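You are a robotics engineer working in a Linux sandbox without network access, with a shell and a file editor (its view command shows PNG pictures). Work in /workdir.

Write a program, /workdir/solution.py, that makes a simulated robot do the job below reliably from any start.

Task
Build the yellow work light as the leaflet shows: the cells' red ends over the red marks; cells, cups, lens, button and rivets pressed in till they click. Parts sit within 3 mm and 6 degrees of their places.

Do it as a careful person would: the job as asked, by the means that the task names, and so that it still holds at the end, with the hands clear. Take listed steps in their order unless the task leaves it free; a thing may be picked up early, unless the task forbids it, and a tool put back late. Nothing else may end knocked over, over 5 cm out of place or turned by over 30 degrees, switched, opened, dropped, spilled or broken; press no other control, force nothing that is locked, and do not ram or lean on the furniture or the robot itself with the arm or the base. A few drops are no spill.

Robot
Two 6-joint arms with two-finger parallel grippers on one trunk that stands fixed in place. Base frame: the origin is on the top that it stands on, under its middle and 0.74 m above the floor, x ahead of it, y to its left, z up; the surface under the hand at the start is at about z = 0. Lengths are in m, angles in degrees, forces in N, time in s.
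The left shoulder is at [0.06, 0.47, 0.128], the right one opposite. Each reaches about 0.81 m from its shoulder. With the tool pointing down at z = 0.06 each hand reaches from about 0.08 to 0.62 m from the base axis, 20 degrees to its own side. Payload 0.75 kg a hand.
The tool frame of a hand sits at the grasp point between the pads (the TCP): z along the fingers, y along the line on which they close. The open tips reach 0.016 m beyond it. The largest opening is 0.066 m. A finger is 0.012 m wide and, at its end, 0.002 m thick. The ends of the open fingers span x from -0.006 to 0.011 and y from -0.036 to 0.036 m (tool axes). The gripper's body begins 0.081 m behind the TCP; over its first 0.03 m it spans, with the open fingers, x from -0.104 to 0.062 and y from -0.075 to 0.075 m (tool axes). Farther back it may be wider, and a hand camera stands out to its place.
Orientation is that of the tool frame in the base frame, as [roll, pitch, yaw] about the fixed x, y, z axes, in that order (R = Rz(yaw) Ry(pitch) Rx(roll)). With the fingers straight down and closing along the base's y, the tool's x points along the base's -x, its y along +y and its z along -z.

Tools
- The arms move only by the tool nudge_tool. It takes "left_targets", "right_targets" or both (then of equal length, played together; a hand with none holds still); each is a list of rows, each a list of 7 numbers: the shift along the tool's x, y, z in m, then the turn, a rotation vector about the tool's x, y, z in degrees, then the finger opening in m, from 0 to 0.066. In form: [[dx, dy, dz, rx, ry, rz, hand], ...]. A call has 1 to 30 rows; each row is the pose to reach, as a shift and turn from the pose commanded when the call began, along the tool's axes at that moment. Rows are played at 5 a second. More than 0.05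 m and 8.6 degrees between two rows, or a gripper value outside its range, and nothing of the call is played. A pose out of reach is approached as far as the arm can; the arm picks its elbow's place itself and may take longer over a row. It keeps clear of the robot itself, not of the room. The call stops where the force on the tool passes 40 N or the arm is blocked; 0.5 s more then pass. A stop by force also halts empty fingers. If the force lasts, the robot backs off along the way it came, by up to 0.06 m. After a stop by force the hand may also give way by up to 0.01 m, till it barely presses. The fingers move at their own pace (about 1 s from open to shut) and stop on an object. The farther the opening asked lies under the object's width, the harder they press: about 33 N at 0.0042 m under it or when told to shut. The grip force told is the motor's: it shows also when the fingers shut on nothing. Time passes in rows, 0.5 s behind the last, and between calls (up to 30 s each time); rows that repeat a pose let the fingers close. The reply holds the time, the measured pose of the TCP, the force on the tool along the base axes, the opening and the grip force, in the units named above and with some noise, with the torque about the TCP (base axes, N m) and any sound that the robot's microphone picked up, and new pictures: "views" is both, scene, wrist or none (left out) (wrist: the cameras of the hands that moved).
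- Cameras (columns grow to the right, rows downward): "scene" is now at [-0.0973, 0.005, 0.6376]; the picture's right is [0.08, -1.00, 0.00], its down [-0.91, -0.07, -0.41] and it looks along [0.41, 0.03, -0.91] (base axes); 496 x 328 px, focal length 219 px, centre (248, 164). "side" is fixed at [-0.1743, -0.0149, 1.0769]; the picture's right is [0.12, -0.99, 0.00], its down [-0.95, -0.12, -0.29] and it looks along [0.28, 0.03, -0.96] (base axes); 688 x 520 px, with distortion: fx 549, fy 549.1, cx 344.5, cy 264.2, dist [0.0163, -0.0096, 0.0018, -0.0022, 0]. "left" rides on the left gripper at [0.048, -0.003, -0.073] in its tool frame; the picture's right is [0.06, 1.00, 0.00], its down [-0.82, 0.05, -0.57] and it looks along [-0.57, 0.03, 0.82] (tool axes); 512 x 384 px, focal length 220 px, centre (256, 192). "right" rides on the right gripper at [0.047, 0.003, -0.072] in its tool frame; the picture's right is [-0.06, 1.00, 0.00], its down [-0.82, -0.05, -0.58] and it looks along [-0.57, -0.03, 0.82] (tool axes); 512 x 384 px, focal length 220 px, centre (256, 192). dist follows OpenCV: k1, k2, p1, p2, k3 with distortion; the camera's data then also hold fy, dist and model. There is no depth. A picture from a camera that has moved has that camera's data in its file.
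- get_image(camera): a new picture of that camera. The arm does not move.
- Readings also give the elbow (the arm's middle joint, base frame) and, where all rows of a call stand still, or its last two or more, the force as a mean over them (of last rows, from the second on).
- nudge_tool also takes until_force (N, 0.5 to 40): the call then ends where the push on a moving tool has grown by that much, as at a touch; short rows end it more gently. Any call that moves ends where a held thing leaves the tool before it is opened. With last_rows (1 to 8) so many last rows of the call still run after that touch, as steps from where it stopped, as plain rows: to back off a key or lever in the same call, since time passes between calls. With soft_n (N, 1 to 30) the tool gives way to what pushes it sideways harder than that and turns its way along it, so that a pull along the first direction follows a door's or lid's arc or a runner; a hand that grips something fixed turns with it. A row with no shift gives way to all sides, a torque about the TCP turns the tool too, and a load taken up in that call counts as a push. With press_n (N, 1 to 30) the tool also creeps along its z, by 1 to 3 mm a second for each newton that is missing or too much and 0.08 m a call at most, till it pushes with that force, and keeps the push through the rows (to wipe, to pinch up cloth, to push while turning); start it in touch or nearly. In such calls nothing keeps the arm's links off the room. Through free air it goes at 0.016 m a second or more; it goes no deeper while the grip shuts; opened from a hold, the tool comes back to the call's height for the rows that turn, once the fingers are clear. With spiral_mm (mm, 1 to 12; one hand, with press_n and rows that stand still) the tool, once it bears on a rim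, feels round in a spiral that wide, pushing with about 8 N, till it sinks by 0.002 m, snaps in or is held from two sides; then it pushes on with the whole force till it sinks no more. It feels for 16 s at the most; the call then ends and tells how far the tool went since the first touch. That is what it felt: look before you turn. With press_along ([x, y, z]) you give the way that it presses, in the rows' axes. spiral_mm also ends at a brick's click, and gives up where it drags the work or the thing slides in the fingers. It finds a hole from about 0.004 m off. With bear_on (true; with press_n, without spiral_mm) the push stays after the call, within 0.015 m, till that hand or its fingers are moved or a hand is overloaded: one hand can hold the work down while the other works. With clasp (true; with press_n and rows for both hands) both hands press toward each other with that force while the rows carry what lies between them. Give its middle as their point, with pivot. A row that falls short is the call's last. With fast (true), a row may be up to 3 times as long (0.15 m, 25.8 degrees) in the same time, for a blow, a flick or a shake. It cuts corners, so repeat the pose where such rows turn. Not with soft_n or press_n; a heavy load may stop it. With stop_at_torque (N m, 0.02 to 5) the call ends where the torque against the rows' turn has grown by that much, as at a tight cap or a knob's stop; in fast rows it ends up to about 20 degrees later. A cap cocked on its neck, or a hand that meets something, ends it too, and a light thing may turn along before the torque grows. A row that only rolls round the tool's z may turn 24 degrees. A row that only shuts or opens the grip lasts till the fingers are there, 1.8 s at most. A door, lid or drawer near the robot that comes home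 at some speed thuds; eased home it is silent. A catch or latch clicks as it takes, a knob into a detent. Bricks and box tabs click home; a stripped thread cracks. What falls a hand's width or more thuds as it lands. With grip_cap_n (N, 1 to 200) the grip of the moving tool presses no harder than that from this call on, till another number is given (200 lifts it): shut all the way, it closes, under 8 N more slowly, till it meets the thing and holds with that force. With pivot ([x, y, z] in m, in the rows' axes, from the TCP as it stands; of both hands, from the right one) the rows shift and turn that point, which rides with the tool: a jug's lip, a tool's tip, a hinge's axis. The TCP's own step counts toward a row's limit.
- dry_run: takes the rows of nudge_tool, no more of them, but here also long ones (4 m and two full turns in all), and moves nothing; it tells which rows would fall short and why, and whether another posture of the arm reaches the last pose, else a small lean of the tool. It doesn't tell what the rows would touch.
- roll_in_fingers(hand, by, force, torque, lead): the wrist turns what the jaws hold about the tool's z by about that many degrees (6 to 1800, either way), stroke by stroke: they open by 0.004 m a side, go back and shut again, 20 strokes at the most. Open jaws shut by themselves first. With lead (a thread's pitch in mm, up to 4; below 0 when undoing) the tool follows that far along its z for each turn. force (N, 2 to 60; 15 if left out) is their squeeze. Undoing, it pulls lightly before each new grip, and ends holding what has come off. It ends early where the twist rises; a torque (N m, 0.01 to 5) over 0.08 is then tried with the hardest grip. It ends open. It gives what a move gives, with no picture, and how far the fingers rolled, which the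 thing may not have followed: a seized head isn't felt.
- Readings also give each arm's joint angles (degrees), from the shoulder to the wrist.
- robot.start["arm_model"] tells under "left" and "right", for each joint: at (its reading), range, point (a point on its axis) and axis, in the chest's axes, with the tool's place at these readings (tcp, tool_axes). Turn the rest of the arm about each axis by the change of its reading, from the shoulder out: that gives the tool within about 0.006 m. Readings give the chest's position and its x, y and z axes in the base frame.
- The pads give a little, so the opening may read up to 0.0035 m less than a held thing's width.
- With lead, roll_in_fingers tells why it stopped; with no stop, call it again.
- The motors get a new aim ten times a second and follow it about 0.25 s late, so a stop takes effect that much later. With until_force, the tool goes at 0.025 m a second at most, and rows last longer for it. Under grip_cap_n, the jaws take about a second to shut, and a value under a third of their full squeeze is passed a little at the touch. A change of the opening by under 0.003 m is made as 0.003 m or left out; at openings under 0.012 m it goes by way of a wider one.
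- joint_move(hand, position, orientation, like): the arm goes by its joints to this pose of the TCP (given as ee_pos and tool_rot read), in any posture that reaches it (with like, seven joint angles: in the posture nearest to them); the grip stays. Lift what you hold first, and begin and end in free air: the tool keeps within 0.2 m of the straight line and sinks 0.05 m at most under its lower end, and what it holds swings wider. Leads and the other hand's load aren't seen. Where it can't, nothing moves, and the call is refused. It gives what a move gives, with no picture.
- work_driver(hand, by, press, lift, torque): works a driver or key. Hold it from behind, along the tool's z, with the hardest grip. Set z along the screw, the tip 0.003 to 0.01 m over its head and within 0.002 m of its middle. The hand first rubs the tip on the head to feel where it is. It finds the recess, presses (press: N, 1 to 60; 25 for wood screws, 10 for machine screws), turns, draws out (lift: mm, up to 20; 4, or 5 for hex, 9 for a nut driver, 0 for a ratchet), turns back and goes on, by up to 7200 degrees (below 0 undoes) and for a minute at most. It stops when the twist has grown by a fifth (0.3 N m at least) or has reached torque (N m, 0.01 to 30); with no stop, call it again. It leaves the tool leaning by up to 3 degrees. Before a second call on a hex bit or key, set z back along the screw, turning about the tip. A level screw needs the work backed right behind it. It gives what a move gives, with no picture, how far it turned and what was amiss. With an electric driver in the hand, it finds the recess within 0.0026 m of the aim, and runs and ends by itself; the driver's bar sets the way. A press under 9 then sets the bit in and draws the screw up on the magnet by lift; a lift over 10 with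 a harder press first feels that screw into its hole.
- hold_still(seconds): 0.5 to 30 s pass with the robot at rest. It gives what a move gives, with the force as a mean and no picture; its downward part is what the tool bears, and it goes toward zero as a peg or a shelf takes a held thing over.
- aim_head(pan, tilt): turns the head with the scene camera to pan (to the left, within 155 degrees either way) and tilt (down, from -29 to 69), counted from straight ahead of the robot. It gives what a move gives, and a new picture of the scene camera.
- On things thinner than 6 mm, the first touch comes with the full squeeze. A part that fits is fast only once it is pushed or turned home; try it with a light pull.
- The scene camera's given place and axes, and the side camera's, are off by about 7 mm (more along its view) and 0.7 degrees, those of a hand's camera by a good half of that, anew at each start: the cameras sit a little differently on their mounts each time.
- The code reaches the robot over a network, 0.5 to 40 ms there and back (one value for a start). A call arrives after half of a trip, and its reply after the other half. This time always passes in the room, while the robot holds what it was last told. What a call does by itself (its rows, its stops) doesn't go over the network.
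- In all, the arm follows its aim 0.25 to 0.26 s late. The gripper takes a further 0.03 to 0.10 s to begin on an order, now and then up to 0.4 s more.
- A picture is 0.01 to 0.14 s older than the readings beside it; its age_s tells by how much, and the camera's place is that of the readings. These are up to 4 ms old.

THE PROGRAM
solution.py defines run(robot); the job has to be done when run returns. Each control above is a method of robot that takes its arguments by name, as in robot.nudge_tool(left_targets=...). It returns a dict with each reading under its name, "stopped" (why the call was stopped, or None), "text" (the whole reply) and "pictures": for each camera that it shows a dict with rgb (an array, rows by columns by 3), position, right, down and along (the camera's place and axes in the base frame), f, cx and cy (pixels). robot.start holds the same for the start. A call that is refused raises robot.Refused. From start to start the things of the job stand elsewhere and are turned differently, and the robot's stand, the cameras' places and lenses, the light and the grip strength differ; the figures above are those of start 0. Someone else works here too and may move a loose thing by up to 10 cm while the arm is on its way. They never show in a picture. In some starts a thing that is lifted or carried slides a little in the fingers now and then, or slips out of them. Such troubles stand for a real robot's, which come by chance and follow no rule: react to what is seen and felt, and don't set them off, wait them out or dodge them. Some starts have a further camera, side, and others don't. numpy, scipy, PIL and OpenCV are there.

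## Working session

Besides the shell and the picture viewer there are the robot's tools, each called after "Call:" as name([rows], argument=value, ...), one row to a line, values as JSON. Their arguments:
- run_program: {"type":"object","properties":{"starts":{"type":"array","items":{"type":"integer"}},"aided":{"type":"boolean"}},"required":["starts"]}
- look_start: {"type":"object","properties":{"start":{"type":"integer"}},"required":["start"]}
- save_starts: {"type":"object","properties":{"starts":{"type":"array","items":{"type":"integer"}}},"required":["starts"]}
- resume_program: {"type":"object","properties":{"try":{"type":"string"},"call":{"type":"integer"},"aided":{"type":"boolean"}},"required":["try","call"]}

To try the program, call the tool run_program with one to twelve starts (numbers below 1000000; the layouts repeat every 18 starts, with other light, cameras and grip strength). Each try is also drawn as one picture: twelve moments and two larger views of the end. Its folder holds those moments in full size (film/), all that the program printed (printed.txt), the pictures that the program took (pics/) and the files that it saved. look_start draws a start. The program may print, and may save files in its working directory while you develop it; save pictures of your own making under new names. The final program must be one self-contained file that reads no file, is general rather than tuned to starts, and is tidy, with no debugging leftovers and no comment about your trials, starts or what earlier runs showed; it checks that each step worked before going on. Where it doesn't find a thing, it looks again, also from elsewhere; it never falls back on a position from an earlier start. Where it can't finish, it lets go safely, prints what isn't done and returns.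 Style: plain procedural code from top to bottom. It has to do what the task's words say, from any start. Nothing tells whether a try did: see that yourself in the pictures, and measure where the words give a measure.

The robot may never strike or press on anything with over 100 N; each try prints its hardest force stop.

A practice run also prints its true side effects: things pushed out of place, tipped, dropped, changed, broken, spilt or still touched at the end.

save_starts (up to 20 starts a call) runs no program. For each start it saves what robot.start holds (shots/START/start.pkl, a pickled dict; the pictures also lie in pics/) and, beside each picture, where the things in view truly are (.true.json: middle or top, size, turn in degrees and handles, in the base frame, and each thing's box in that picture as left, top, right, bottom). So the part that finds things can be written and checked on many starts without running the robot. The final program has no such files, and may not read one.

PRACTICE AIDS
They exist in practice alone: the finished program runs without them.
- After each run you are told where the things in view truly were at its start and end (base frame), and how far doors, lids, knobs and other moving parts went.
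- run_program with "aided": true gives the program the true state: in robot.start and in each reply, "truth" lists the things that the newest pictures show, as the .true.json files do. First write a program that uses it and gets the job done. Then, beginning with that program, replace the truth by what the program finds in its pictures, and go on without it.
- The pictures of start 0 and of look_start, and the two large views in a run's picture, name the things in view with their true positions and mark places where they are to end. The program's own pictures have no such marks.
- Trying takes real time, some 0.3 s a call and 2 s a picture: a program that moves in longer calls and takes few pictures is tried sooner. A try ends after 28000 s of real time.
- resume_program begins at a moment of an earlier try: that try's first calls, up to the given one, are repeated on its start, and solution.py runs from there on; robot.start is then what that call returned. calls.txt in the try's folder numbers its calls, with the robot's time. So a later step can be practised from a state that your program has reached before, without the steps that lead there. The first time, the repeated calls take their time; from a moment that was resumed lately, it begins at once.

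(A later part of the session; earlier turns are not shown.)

View /workdir/v/b.png

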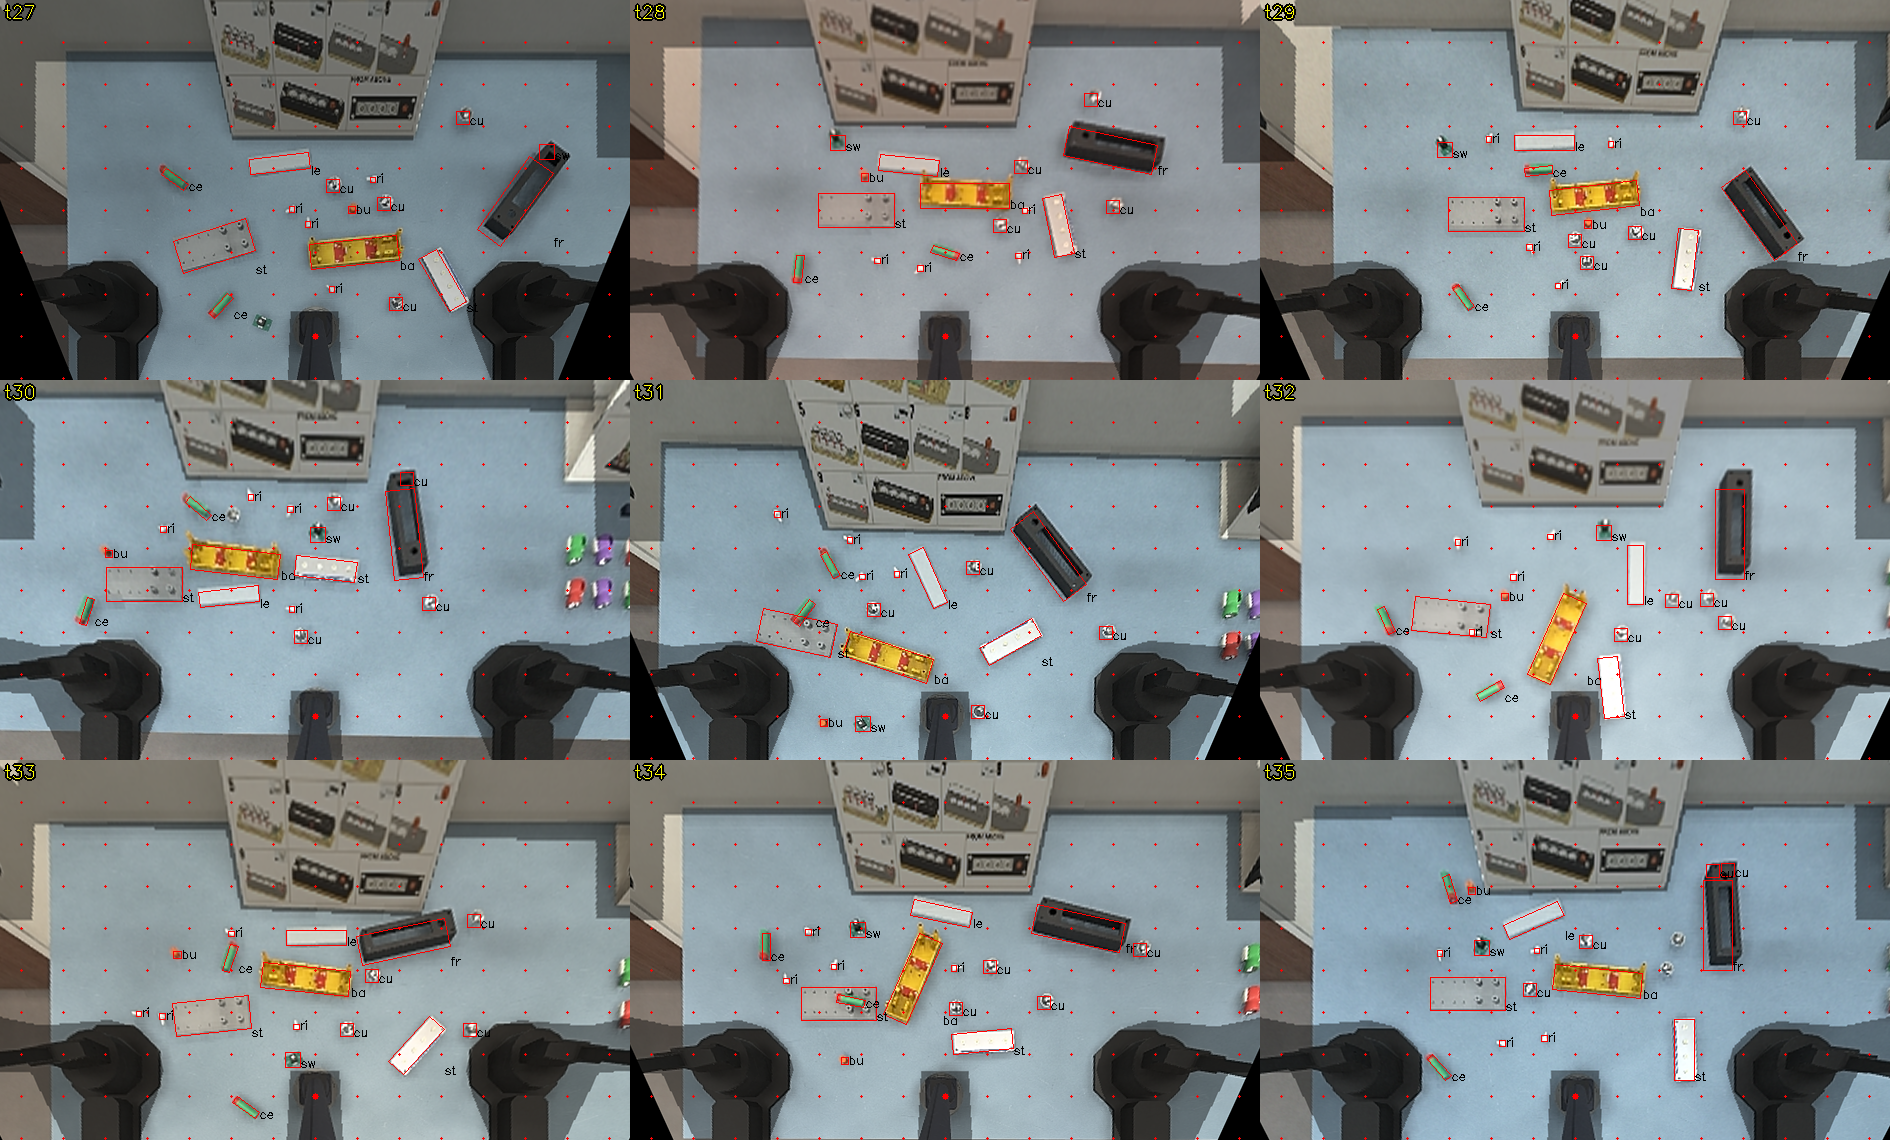

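```bash
cd /workdir; ls . src tools exp; cat src/10_geom.py src/20_shapes.py src/25_parts.py
```

```text
.:
exp
pics
runs
shots
solution.py
src
start0
tools
v

exp:
e1.py
e2.py
e3.py
e4.py
e5.py
e6.py
e7.py
f2.py
f3.py
f_arm.py
f_fing.py
f_front.py
f_strip.py
f_survey.py
lay.py
lib4.py
look.py
rect.py
shapes0.py

src:
10_geom.py
20_shapes.py
25_parts.py
30_vision.py
35_fingers.py
40_arms.py
50_survey.py

tools:
ba_back.py
base.py
data.py
dev.py
kin.py
mk.sh
mont.py
pfit.py
truth.py
import cv2
import numpy as np
from scipy.spatial.transform import Rotation

# Lengths are in mm and angles in degrees, except where they meet the robot's own calls.
# A pose is a 4 x 4 matrix; a step is a shift and a rotation vector in a pose's own axes.

RAD = np.pi / 180


def shift(x=0.0, y=0.0, z=0.0):
    pose = np.eye(4)
    pose[:3, 3] = x, y, z
    return pose


def turn(x=0.0, y=0.0, z=0.0):
    pose = np.eye(4)
    pose[:3, :3] = cv2.Rodrigues(np.array([x, y, z], float) * RAD)[0]
    return pose


def inv(pose):
    back = np.eye(4)
    back[:3, :3] = pose[:3, :3].T
    back[:3, 3] = -pose[:3, :3].T @ pose[:3, 3]
    return back


def apply(pose, points):
    return np.asarray(points, float) @ pose[:3, :3].T + pose[:3, 3]


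def stepped(pose, step):
    return pose @ shift(*step[:3]) @ turn(*step[3:])


def step_between(a, b):
    between = inv(a) @ b
    return np.r_[between[:3, 3], Rotation.from_matrix(between[:3, :3]).as_rotvec(degrees=True)]


def flat(x, y, yaw, z=0.0):
    return shift(x, y, z) @ turn(z=yaw)


def heading(vector):
    return np.arctan2(vector[1], vector[0]) / RAD


def wrap(angle):
    return (angle + 180) % 360 - 180


def unit(vectors):
    return vectors / np.maximum(np.linalg.norm(vectors, axis=-1, keepdims=True), 1e-9)


def angle_between(a, b):
    return np.arccos(np.clip(unit(a) @ unit(b), -1, 1)) / RAD


# ---------------------------------------------------------------------------------------------
# The parts' shapes, as boxes and upright cones
# ---------------------------------------------------------------------------------------------

# Each surface's colour beside the mat's: the middle and spread of the logarithms of its
# brightness, of red over blue, and of green over both.
COLOURS = {
    "mat": ((-0.25, 0.01, 0.0), (0.33, 0.06, 0.035)),
    "yellow": ((-0.25, 1.35, 0.38), (0.45, 0.45, 0.16)),
    "bore": ((-1.45, 2.1, 0.62), (0.4, 0.55, 0.25)),
    "red": ((-0.6, 1.1, -0.36), (0.4, 0.4, 0.15)),
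    "orange": ((-0.5, 1.55, 0.0), (0.4, 0.4, 0.12)),
    "green": ((-0.45, -0.1, 0.38), (0.45, 0.2, 0.15)),
    "board": ((-0.7, -0.15, 0.3), (0.4, 0.2, 0.13)),
    "white": ((0.22, 0.22, -0.01), (0.25, 0.08, 0.04)),
    "grey": ((0.0, 0.2, 0.0), (0.25, 0.07, 0.04)),
    "black": ((-0.9, 0.18, -0.01), (0.35, 0.1, 0.05)),
    "hole": ((-1.8, 0.12, 0.0), (0.45, 0.2, 0.08)),
    "blue": ((-0.3, -0.4, -0.07), (0.3, 0.2, 0.06)),
    "lens": ((0.2, 0.12, 0.0), (0.15, 0.06, 0.04)),
    "chrome": ((0.0, 0.2, 0.0), (0.7, 0.08, 0.04)),
    "amber": ((0.08, 0.8, 0.23), (0.25, 0.3, 0.12)),
}
SURFACES = list(COLOURS)


def box(x0, x1, y0, y1, z0, z1, surface, edges=True):
    return "box", (min(x0, x1), min(y0, y1), z0, max(x0, x1), max(y0, y1), z1), surface, edges


def cone(x, y, z0, z1, r0, r1, surface, edges=True):
    return "cone", (x, y, z0, z1, r0, r1), surface, edges


def spot(x, y, z, radius, surface):
    return cone(x, y, z, z + 0.02, radius, radius, surface)


def along_line(a, b, spacing):
    a, b = np.array(a, float), np.array(b, float)
    count = max(1, int(np.linalg.norm(b - a) / spacing))
    points = a + np.outer((np.arange(count) + 0.5) / count, b - a)
    return np.c_[points, np.tile(unit(b - a), (count, 1))]


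def shape(solids, spacing):
    """Gathers solids into arrays, with points and directions along their sharp edges."""
    edges = []
    for kind, size, _, _ in (solid for solid in solids if solid[3]):
        if kind == "box":
            x0, y0, z0, x1, y1, z1 = size
            ring = [(x0, y0), (x1, y0), (x1, y1), (x0, y1)]
            for a, b in zip(ring, ring[1:] + ring[:1]):
                edges.append(along_line((*a, z1), (*b, z1), spacing))
                if z1 - z0 > 0.3:
                    edges += [along_line((*a, z0), (*b, z0), spacing), along_line((*a, z0), (*a, z1), spacing)]
        else:
            x, y, z0, z1, r0, r1 = size
            for z, r in [(z1, r1), (z0, r0)][:1 + (z1 - z0 > 0.3)]:
                a = np.linspace(0, 2 * np.pi, max(14, int(2 * np.pi * r / spacing)), endpoint=False)
                edges.append(np.c_[x + r * np.cos(a), y + r * np.sin(a), z + 0 * a, -np.sin(a), np.cos(a), 0 * a])
    boxes, cones = ([solid for solid in solids if solid[0] == kind] for kind in ("box", "cone"))
    return {
        "boxes": np.array([solid[1] for solid in boxes], np.float32).reshape(-1, 6),
        "cones": np.array([solid[1] for solid in cones], float).reshape(-1, 6),
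        "flanks": [solid[1] for solid in cones if solid[3] and solid[1][3] - solid[1][2] > 2],
        "surfaces": np.array([SURFACES.index(solid[2]) for solid in boxes + cones]),
        "edges": np.vstack(edges),
        "spacing": spacing,
    }




SIDES = (-1, 1)
CORNERS = [(96 * i, 19 * j) for i in SIDES for j in SIDES]
LAMPS = (-51, -17, 17, 51)


def back_solids():
    solids = [box(-105, 105, -28, 28, 0, 3.2, "yellow")]
    for side in SIDES:
        solids += [box(-105, 105, 25 * side, 28 * side, 0, 13.7, "yellow"),
                   box(102 * side, 105 * side, -28, 28, 0, 13.7, "yellow"),
                   box(64, 84, 11.5 * side, 18.5 * side, 3, 20.5, "yellow")]
        solids += [cone(x, 17 * side, 3, 24.5, 4, 4, "yellow") for x in (-83, 49)]
        solids += [box(x - 2, x + 2, 9.3 * side, 12 * side, 3, 14, "yellow", False) for x in (-83, -35, -10, 38)]
        for x in (-41.6, 31.2):
            solids += [box(x - a, x + a, 18 * side - b, 18 * side + b, 3, 3.24, "white", False) for a, b in ((4, 1), (1, 4))]
    for x, y in CORNERS:
        solids += [cone(x, y, 3, 42.3, 5.1, 5.1, "yellow"), cone(x, y, 42.3, 44.3, 5.1, 4.4, "yellow"), spot(x, y, 44.3, 3.1, "bore")]
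    solids += [cone(x, 17, 24.5, 31.4, 2.5, 2.5, "yellow") for x in (-83, 49)]
    solids += [box(x, x + 21, -24.5, 24.5, 3.2, 3.22, "red") for x in (-47, 26)]
    solids += [box(x, x + 2.2, -7, 7, 3, 18, "red", False) for x in (-26, 47)]
    solids += [box(x, x + 3, -7, 7, 3, 18, "yellow", False) for x in (-95, -22)]
    return solids


def strip_solids():
    solids = [box(-72, 72, -24, 24, 8, 8.8, "white"), box(-56, 56, 19, 23, 8.8, 8.82, "blue")]
    solids += [spot(66 * side, 17, 8.8, 2.9, "black") for side in SIDES]
    for x in LAMPS:
        solids += [cone(x, 0, 8.8, 12.3, 5, 4, "white", False), spot(x, 0, 12.35, 2.5, "amber")]
    return solids


def stand_solids():
    solids = [box(-90, 90, -40, 40, 0, 6, "grey")]
    for side in SIDES:
        for x in (30, 70):
            solids += [cone(x, 21.3 * side, 6, 21, 7.3, 7.3, "grey"), spot(x, 21.3 * side, 21, 2.8, "hole")]
        solids += [box(x - 1.5, x + 1.5, 22.5 * side, 25.5 * side, 6, 11, "grey", False) for x in (-80.5, -58, -30.5, -8)]
    return solids


SOLIDS = {
    "stand": stand_solids(),
    "back": back_solids(),
    "cell": [cone(0, 0, -32.5, 21.3, 9, 9, "green"), cone(0, 0, 21.3, 32.5, 9, 9, "red")],
    "switch": [box(-14, 14, -20, 20, 0, 2, "board"), box(-8, 8, -8, 8, 2, 18, "black"), cone(0, 0, 18, 23.2, 3, 3, "white")]
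    + [box(8 * side, 12.4 * side, -5, 5, 2, 4, "chrome", False) for side in SIDES],
    "strip": strip_solids(),
    "cup": [cone(0, 0, 0, 7, 7, 15, "mat", False), cone(0, 0, 7, 15.9, 15, 15, "mat", False), spot(0, 0, 16, 15, "chrome")],
    "front": [box(-105, 105, -28, 28, 0, 34, "black"), box(-86, 52, -16, 16, 34, 34.02, "hole"), spot(74, 0, 34, 8.5, "hole")]
    + [spot(x, y, 34, 2.8, "hole") for x, y in CORNERS],
    "lens": [box(-71, 71, -17.9, 17.9, 3, 11, "lens")],
    "button": [cone(0, 0, 0, 17, 8, 8, "orange")],
    "rivet": [cone(0, 0, 0, 1.5, 0.8, 2.5, "white"), cone(0, 0, 1.5, 14, 2.5, 2.5, "white"), cone(0, 0, 14, 23, 6.1, 6.1, "white")],
}
SHAPES = {kind: shape(solids, 1.2 if kind in ("switch", "cup", "button", "rivet") else 2.5) for kind, solids in SOLIDS.items()}
```

```bash
cd /workdir; cat src/30_vision.py src/35_fingers.py
```

```text
# ---------------------------------------------------------------------------------------------
# Fitting shapes to pictures
# ---------------------------------------------------------------------------------------------

def colour_features(rgb):
    """Brightness and two colour ratios of every pixel, counted from the blue mat's."""
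    r, g, b = np.log(rgb + 8).transpose(2, 0, 1)
    features = np.dstack([(r + g + b) / 3, r - b, g - (r + b) / 2])
    some = features[::4, ::4].reshape(-1, 3)
    light = some[(some[:, 0] > np.percentile(some[:, 0], 90) - 0.9) & (abs(some[:, 2]) < 0.15)]
    some = light if len(light) > 50 else some
    mat = np.percentile(some, 8, axis=0)
    for _ in range(3):
        mat = np.median(some[np.argsort(abs(some[:, 1] - mat[1]))[:max(20, (abs(some[:, 1] - mat[1]) < 0.07).sum())]], axis=0)
    return features - mat


def make_view(picture, pose):
    rgb = cv2.GaussianBlur(np.asarray(picture["rgb"], np.float32), (0, 0), 0.7)
    return {
        "rgb": rgb,
        "features": colour_features(rgb),
        "pose": pose,
        "f": picture["f"],
        "centre": np.array([picture["cx"], picture["cy"]]) - 0.5,
        "open": np.ones(rgb.shape[:2], np.float32),
        "maps": {},
    }


def project(view, points):
    """Pixels of points given in the camera's axes."""
    return view["centre"] + view["f"] * points[..., :2] / np.maximum(points[..., 2:], 1.0)


def rays(view, pixels):
    pixels = np.asarray(pixels, float)
    return np.concatenate([(pixels - view["centre"]) / view["f"], np.ones(pixels.shape[:-1] + (1,))], axis=-1)


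def sample(image, pixels):
    spots = np.ascontiguousarray(pixels, np.float32).reshape(len(pixels), -1, 2)
    return cv2.remap(image, spots, None, cv2.INTER_LINEAR).reshape(pixels.shape[:-1] + image.shape[2:])


def likeness(view, surface):
    if surface not in view["maps"]:
        middle, spread = np.float32(COLOURS[SURFACES[surface]])
        off = (view["features"] - middle) / spread
        view["maps"][surface] = (1 + np.einsum("ijk,ijk->ij", off, off) / 6) ** -4.5
    return view["maps"][surface]


def share(view, inner, outer):
    """For each pixel, how surely it shows the surface `inner` rather than `outer` or a stranger."""
    if (inner, outer) not in view["maps"]:
        own = likeness(view, inner)
        view["maps"][inner, outer] = own / (own + likeness(view, outer) + 0.004)
    return view["maps"][inner, outer]


def cast(solid, origin, directions):
    """Where rays first meet a shape: their lengths and the surfaces that they meet."""
    d = np.where(abs(directions) < 1e-9, 1e-9, directions)
    boxes, slow = solid["boxes"], np.float32(1 / d)
    enter, leave = np.float32(0), np.float32(np.inf)
    for axis in range(3):
        a = np.float32(boxes[:, axis] - origin[axis]) * slow[:, axis, None]
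        b = np.float32(boxes[:, axis + 3] - origin[axis]) * slow[:, axis, None]
        enter, leave = np.maximum(enter, np.minimum(a, b)), np.minimum(leave, np.maximum(a, b))
    x, y, z0, z1, r0, r1 = solid["cones"].T
    dx, dy, dz = d[:, :1], d[:, 1:2], d[:, 2:]
    x, y, slope = origin[0] - x, origin[1] - y, (r1 - r0) / (z1 - z0)
    r = r0 + slope * (origin[2] - z0)
    a, b, c = dx * dx + dy * dy - (slope * dz) ** 2, x * dx + y * dy - r * slope * dz, x * x + y * y - r * r
    low, high = (z0 - origin[2]) / dz, (z1 - origin[2]) / dz
    first, last = np.minimum(low, high), np.maximum(low, high)
    with np.errstate(invalid="ignore", divide="ignore"):
        flank = (-b - np.sqrt(b * b - a * c)) / a
        flank = np.where((flank >= first) & (flank <= last), flank, np.inf)
    cones = np.where((a * first + 2 * b) * first + c <= 0, first, flank)
    lengths = np.c_[np.where(enter <= leave, enter, np.inf), np.where(cones > 0, cones, np.inf)]
    nearest = lengths.argmin(axis=1)
    return lengths[np.arange(len(d)), nearest], solid["surfaces"][nearest]


def render(view, bodies, pixels):
    """The depth, the surface and the body's number that the camera would see at these pixels."""
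    directions = rays(view, pixels)
    depth, surface, owner = np.full(len(pixels), np.inf), np.zeros(len(pixels), int), np.full(len(pixels), -1)
    for number, (solid, pose) in enumerate(bodies):
        eye = inv(pose) @ view["pose"]
        lengths, surfaces = cast(solid, eye[:3, 3], directions @ eye[:3, :3].T)
        nearer = lengths < depth
        depth[nearer], surface[nearer], owner[nearer] = lengths[nearer], surfaces[nearer], number
    return depth, surface, owner


def image_normals(view, seen, edges):
    pixels = project(view, apply(seen, edges[:, :3]))
    ahead = project(view, apply(seen, edges[:, :3] + 0.1 * edges[:, 3:])) - pixels
    return pixels, unit(ahead)[:, ::-1] * (1, -1), np.linalg.norm(ahead, axis=1) * 10


def outline(view, solid, pose, others=()):
    """The shape's visible edges between two surfaces; each one's normal leads from `inner` to `outer`."""
    if "inner" in solid:
        return solid
    seen = inv(view["pose"]) @ pose
    eye = inv(seen)[:3, 3]
    edges = [solid["edges"]]
    for x, y, z0, z1, r0, r1 in solid["flanks"]:
        radius, distance = r0 + (r1 - r0) * (eye[2] - z0) / (z1 - z0), np.hypot(eye[0] - x, eye[1] - y)
        for side in (-1, 1) if distance > abs(radius) + 0.5 else ():
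            a = np.arctan2(eye[1] - y, eye[0] - x) + side * np.arccos(radius / distance)
            ends = [(x + r * np.cos(a), y + r * np.sin(a), z) for r, z in ((r0, z0), (r1, z1))]
            edges.append(along_line(*ends, solid["spacing"]))
    edges = np.vstack(edges)
    pixels, normals, stretch = image_normals(view, seen, edges)
    depth = apply(seen, edges[:, :3])[:, 2]
    keep = (depth > 20) & (sample(view["open"], pixels) > 0.99)
    edges, pixels, normals, stretch, depth = (a[keep] for a in (edges, pixels, normals, stretch, depth)) if keep.any() else (
        a[:1] for a in (edges, pixels, normals, stretch, depth))
    bodies = [(solid, pose), *others]
    (near_a, face_a, own_a), (near_b, face_b, own_b) = (render(view, bodies, pixels + s * normals) for s in (-0.25, 0.25))
    flip = (own_a != 0) | ((own_b == 0) & (face_a == 0))
    edges[flip, 3:] *= -1
    normals[flip] *= -1
    inner, outer = np.where(flip, face_b, face_a), np.where(flip, face_a, face_b)
    keep = keep.any() & (inner != outer) & (np.maximum(near_a, near_b) > depth - 1.5) & ((own_a == 0) | (own_b == 0))
    edges, pixels, normals, stretch, inner, outer = (a[keep] for a in (edges, pixels, normals, stretch, inner, outer))
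    wide = (render(view, bodies, pixels - 2 * normals)[1] == inner) & (render(view, bodies, pixels + 2 * normals)[1] == outer)
    weight = np.minimum(stretch * solid["spacing"] / 3, 1)
    return {"edges": edges[wide], "inner": inner[wide], "outer": outer[wide], "weight": weight[wide]}


def shares(view, lines, pixels):
    values = np.zeros(pixels.shape[:-1], np.float32)
    for inner, outer in set(zip(lines["inner"], lines["outer"])):
        chosen = (lines["inner"] == inner) & (lines["outer"] == outer)
        values[chosen] = sample(share(view, inner, outer), pixels[chosen])
    return values


def find_edges(view, lines, pixels, normals, reach):
    """Looks along each normal for an edge of the right colours: its offset and how sure it is."""
    offsets = np.arange(-2 * round(reach) - 5, 2 * round(reach) + 6) / 2
    spots = pixels[:, None] + offsets[None, :, None] * normals[:, None]
    sideways = normals[:, None, ::-1] * (1, -1)
    profile = sum(sample(view["rgb"], spots + s * sideways) for s in (-1, 0, 1)) / 3
    slope = np.linalg.norm(profile[:, 2:] - profile[:, :-2], axis=2)[:, 3:-3]
    inside, clear = shares(view, lines, spots), sample(view["open"], spots)
    contrast = np.maximum(inside[:, :-10] - inside[:, 10:], 0) * clear[:, :-10] * clear[:, 10:]
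    before, here, after = slope[:, :-2], slope[:, 1:-1], slope[:, 2:]
    sure = np.sqrt(contrast) * (here >= before) * (here > after) * here / (here + 6)
    best = (sure * (0.2 + here / (here.max(axis=1, keepdims=True) + 1e-6)) * np.exp(-(offsets[5:-5] / reach) ** 2)).argmax(axis=1)
    before, here, after, sure = (a[np.arange(len(best)), best] for a in (before, here, after, sure))
    fraction = np.clip((after - before) / (2 * (2 * here - before - after) + 1e-6), -0.5, 0.5)
    return offsets[5:-5][best] + fraction / 2, sure


def edge_slopes(view, seen, points, normals):
    """How far each edge moves along its normal for a small step of the body."""
    at = apply(seen, points)
    pull = np.c_[normals, -(normals * at[:, :2]).sum(axis=1) / at[:, 2]] * view["f"] / at[:, 2:] @ seen[:3, :3]
    return np.c_[pull, np.cross(points, pull) * RAD]


def belief(pose, spread, axes=None):
    """A pose with its certainty, from the spreads of its six freedoms along `axes` (the base's if none)."""
    into = np.kron(np.eye(2), (pose if axes is None else inv(axes) @ pose)[:3, :3]) / np.array(spread, float)[:, None]
    return pose, into.T @ into


def refine(view, solid, pose, prior, others=(), reaches=(6, 4, 2.5, 2)):
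    """Draws a shape's edges onto the picture's, held by a prior belief."""
    result = {"pose": pose, "score": 0.0, "count": 0.0, "certainty": np.zeros((6, 6))}
    for number, reach in enumerate(reaches):
        if number in (0, len(reaches) // 2):
            lines = outline(view, solid, pose, others)
        if len(lines["edges"]) < 6:
            return dict(result, score=0.0)
        points, seen = lines["edges"][:, :3], inv(view["pose"]) @ pose
        pixels, normals, _ = image_normals(view, seen, lines["edges"])
        offsets, sure = find_edges(view, lines, pixels, normals, reach)
        found = pixels + offsets[:, None] * normals
        for scale in (reach / 2, reach / 3, reach / 4):
            seen = inv(view["pose"]) @ pose
            miss = ((found - project(view, apply(seen, points))) * normals).sum(axis=1)
            weight = lines["weight"] * sure / (1 + (miss / scale) ** 2) ** 2
            slopes = edge_slopes(view, seen, points, normals)
            certainty = slopes.T @ (slopes * weight[:, None])
            pose = stepped(pose, np.linalg.solve(certainty + prior[1], slopes.T @ (weight * miss)
                                                 + prior[1] @ step_between(pose, prior[0])))
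        count = (lines["weight"] * np.minimum(2 * sure, 1) * np.exp(-(miss / 1.2) ** 2)).sum()
        result = {"pose": pose, "score": count / lines["weight"].sum(), "count": count, "certainty": certainty,
                  "lines": lines, "found": found, "normals": normals, "miss": miss, "weight": weight}
    return result


def slide(view, solid, pose, radius, others=()):
    """Slides a shape's outline over the picture by up to `radius` pixels: the best match and its pose."""
    lines = outline(view, solid, pose, others)
    if len(lines["edges"]) < 6:
        return 0.0, pose
    lines = {key: value[::len(value) // 200 + 1] for key, value in lines.items()}
    pixels, normals, _ = image_normals(view, inv(view["pose"]) @ pose, lines["edges"])
    steps = np.arange(-(radius // 2), radius // 2 + 1) * 2.0
    grid = np.stack(np.meshgrid(steps, steps), axis=-1).reshape(-1, 2)
    spots = [np.float32(pixels + s * normals)[:, None] + np.float32(grid) for s in (-2, 2)]
    match = (shares(view, lines, spots[0]) - shares(view, lines, spots[1])) * sample(view["open"], spots[1])
    score = lines["weight"] @ match / (lines["weight"].sum() + 5) * (1 - 0.1 * (grid ** 2).sum(axis=1) / (radius + 1) ** 2)
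    middle = pixels.mean(axis=0)
    old, new = (view["pose"][:3, :3] @ rays(view, p) for p in (middle, middle + grid[score.argmax()]))
    depth = apply(inv(view["pose"]) @ pose, lines["edges"][:, :3])[:, 2].mean()
    level = old[2] / new[2] if max(old[2], new[2]) < -0.4 else 1.0
    return score.max(), shift(*((new * level - old) * depth)) @ pose




# ---------------------------------------------------------------------------------------------
# The fingers as a hand's camera sees them
# ---------------------------------------------------------------------------------------------

# Points of a finger in the tool's axes, with y counted outward from the finger's gripping face.
FINGER_EDGES = np.array([[(14.4, 13.7, -12.6), (8.8, 2.3, 14.5)], [(7.0, 0.0, 16.35), (0.0, 0.0, 16.2)],
                         [(-2.3, 0.2, 13.8), (-23.6, 6.1, -45.2)]])
FINGER_HULLS = (
    [(8.5, 0, 16.3), (8.5, 1.6, 16.1), (-1.5, 0, 16.1), (20, 25, -40), (20, 5, -40), (-28, 7, -57), (-28, 40, -57)],
    [(x, y, z) for x, z in ((20, -38), (24, -42), (25.5, -47), (25, -54), (17, -60)) for y in (7, 34)],
    [(x, y, z) for x, z in ((17, -60), (-28, -57), (-45, -75), (0, -70)) for y in (8, 60)],
)
TIP = shift(3.5, 0, 16)


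def finger_points(points, side, opening):
    return np.asarray(points, float) * (1, side, 1) + (0, side * opening / 2, 0)


def finger_lines(opening):
    edges = np.vstack([along_line(*finger_points(ends, side, opening)[::-side], 1.5)
                       for side in (-1, 1) for ends in FINGER_EDGES])
    count = len(edges)
    return {"edges": edges, "inner": np.full(count, SURFACES.index("black")), "outer": np.zeros(count, int),
            "weight": np.ones(count)}


def fit_mount(picture, nominal, opening):
    """Finds from the fingers' outline where the camera truly sits on its hand."""
    view, lines = make_view(picture, nominal), finger_lines(opening)
    prior = belief(np.eye(4), (6, 6, 6, 0.3, 0.3, 0.3))
    fits = [refine(view, lines, shift(x, y, z), prior, reaches=(14, 8, 5, 3, 2, 2))
            for x in (-7, 0, 7) for y in (-7, 0, 7) for z in (-7, 0, 7)]
    best = max(fits, key=lambda fit: fit["score"])
    return best["score"], inv(best["pose"]) @ nominal


def hide_fingers(view, mount, opening):
    hidden = np.zeros(view["open"].shape, np.uint8)
    for side in (-1, 1):
        for hull in FINGER_HULLS:
            pixels = project(view, apply(inv(mount), finger_points(hull, side, opening)))
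            cv2.fillConvexPoly(hidden, cv2.convexHull(np.round(np.clip(pixels, -5000, 5000)).astype(np.int32)), 1)
    view["open"] = np.float32(1 - cv2.dilate(hidden, np.ones((5, 5), np.uint8)))
```

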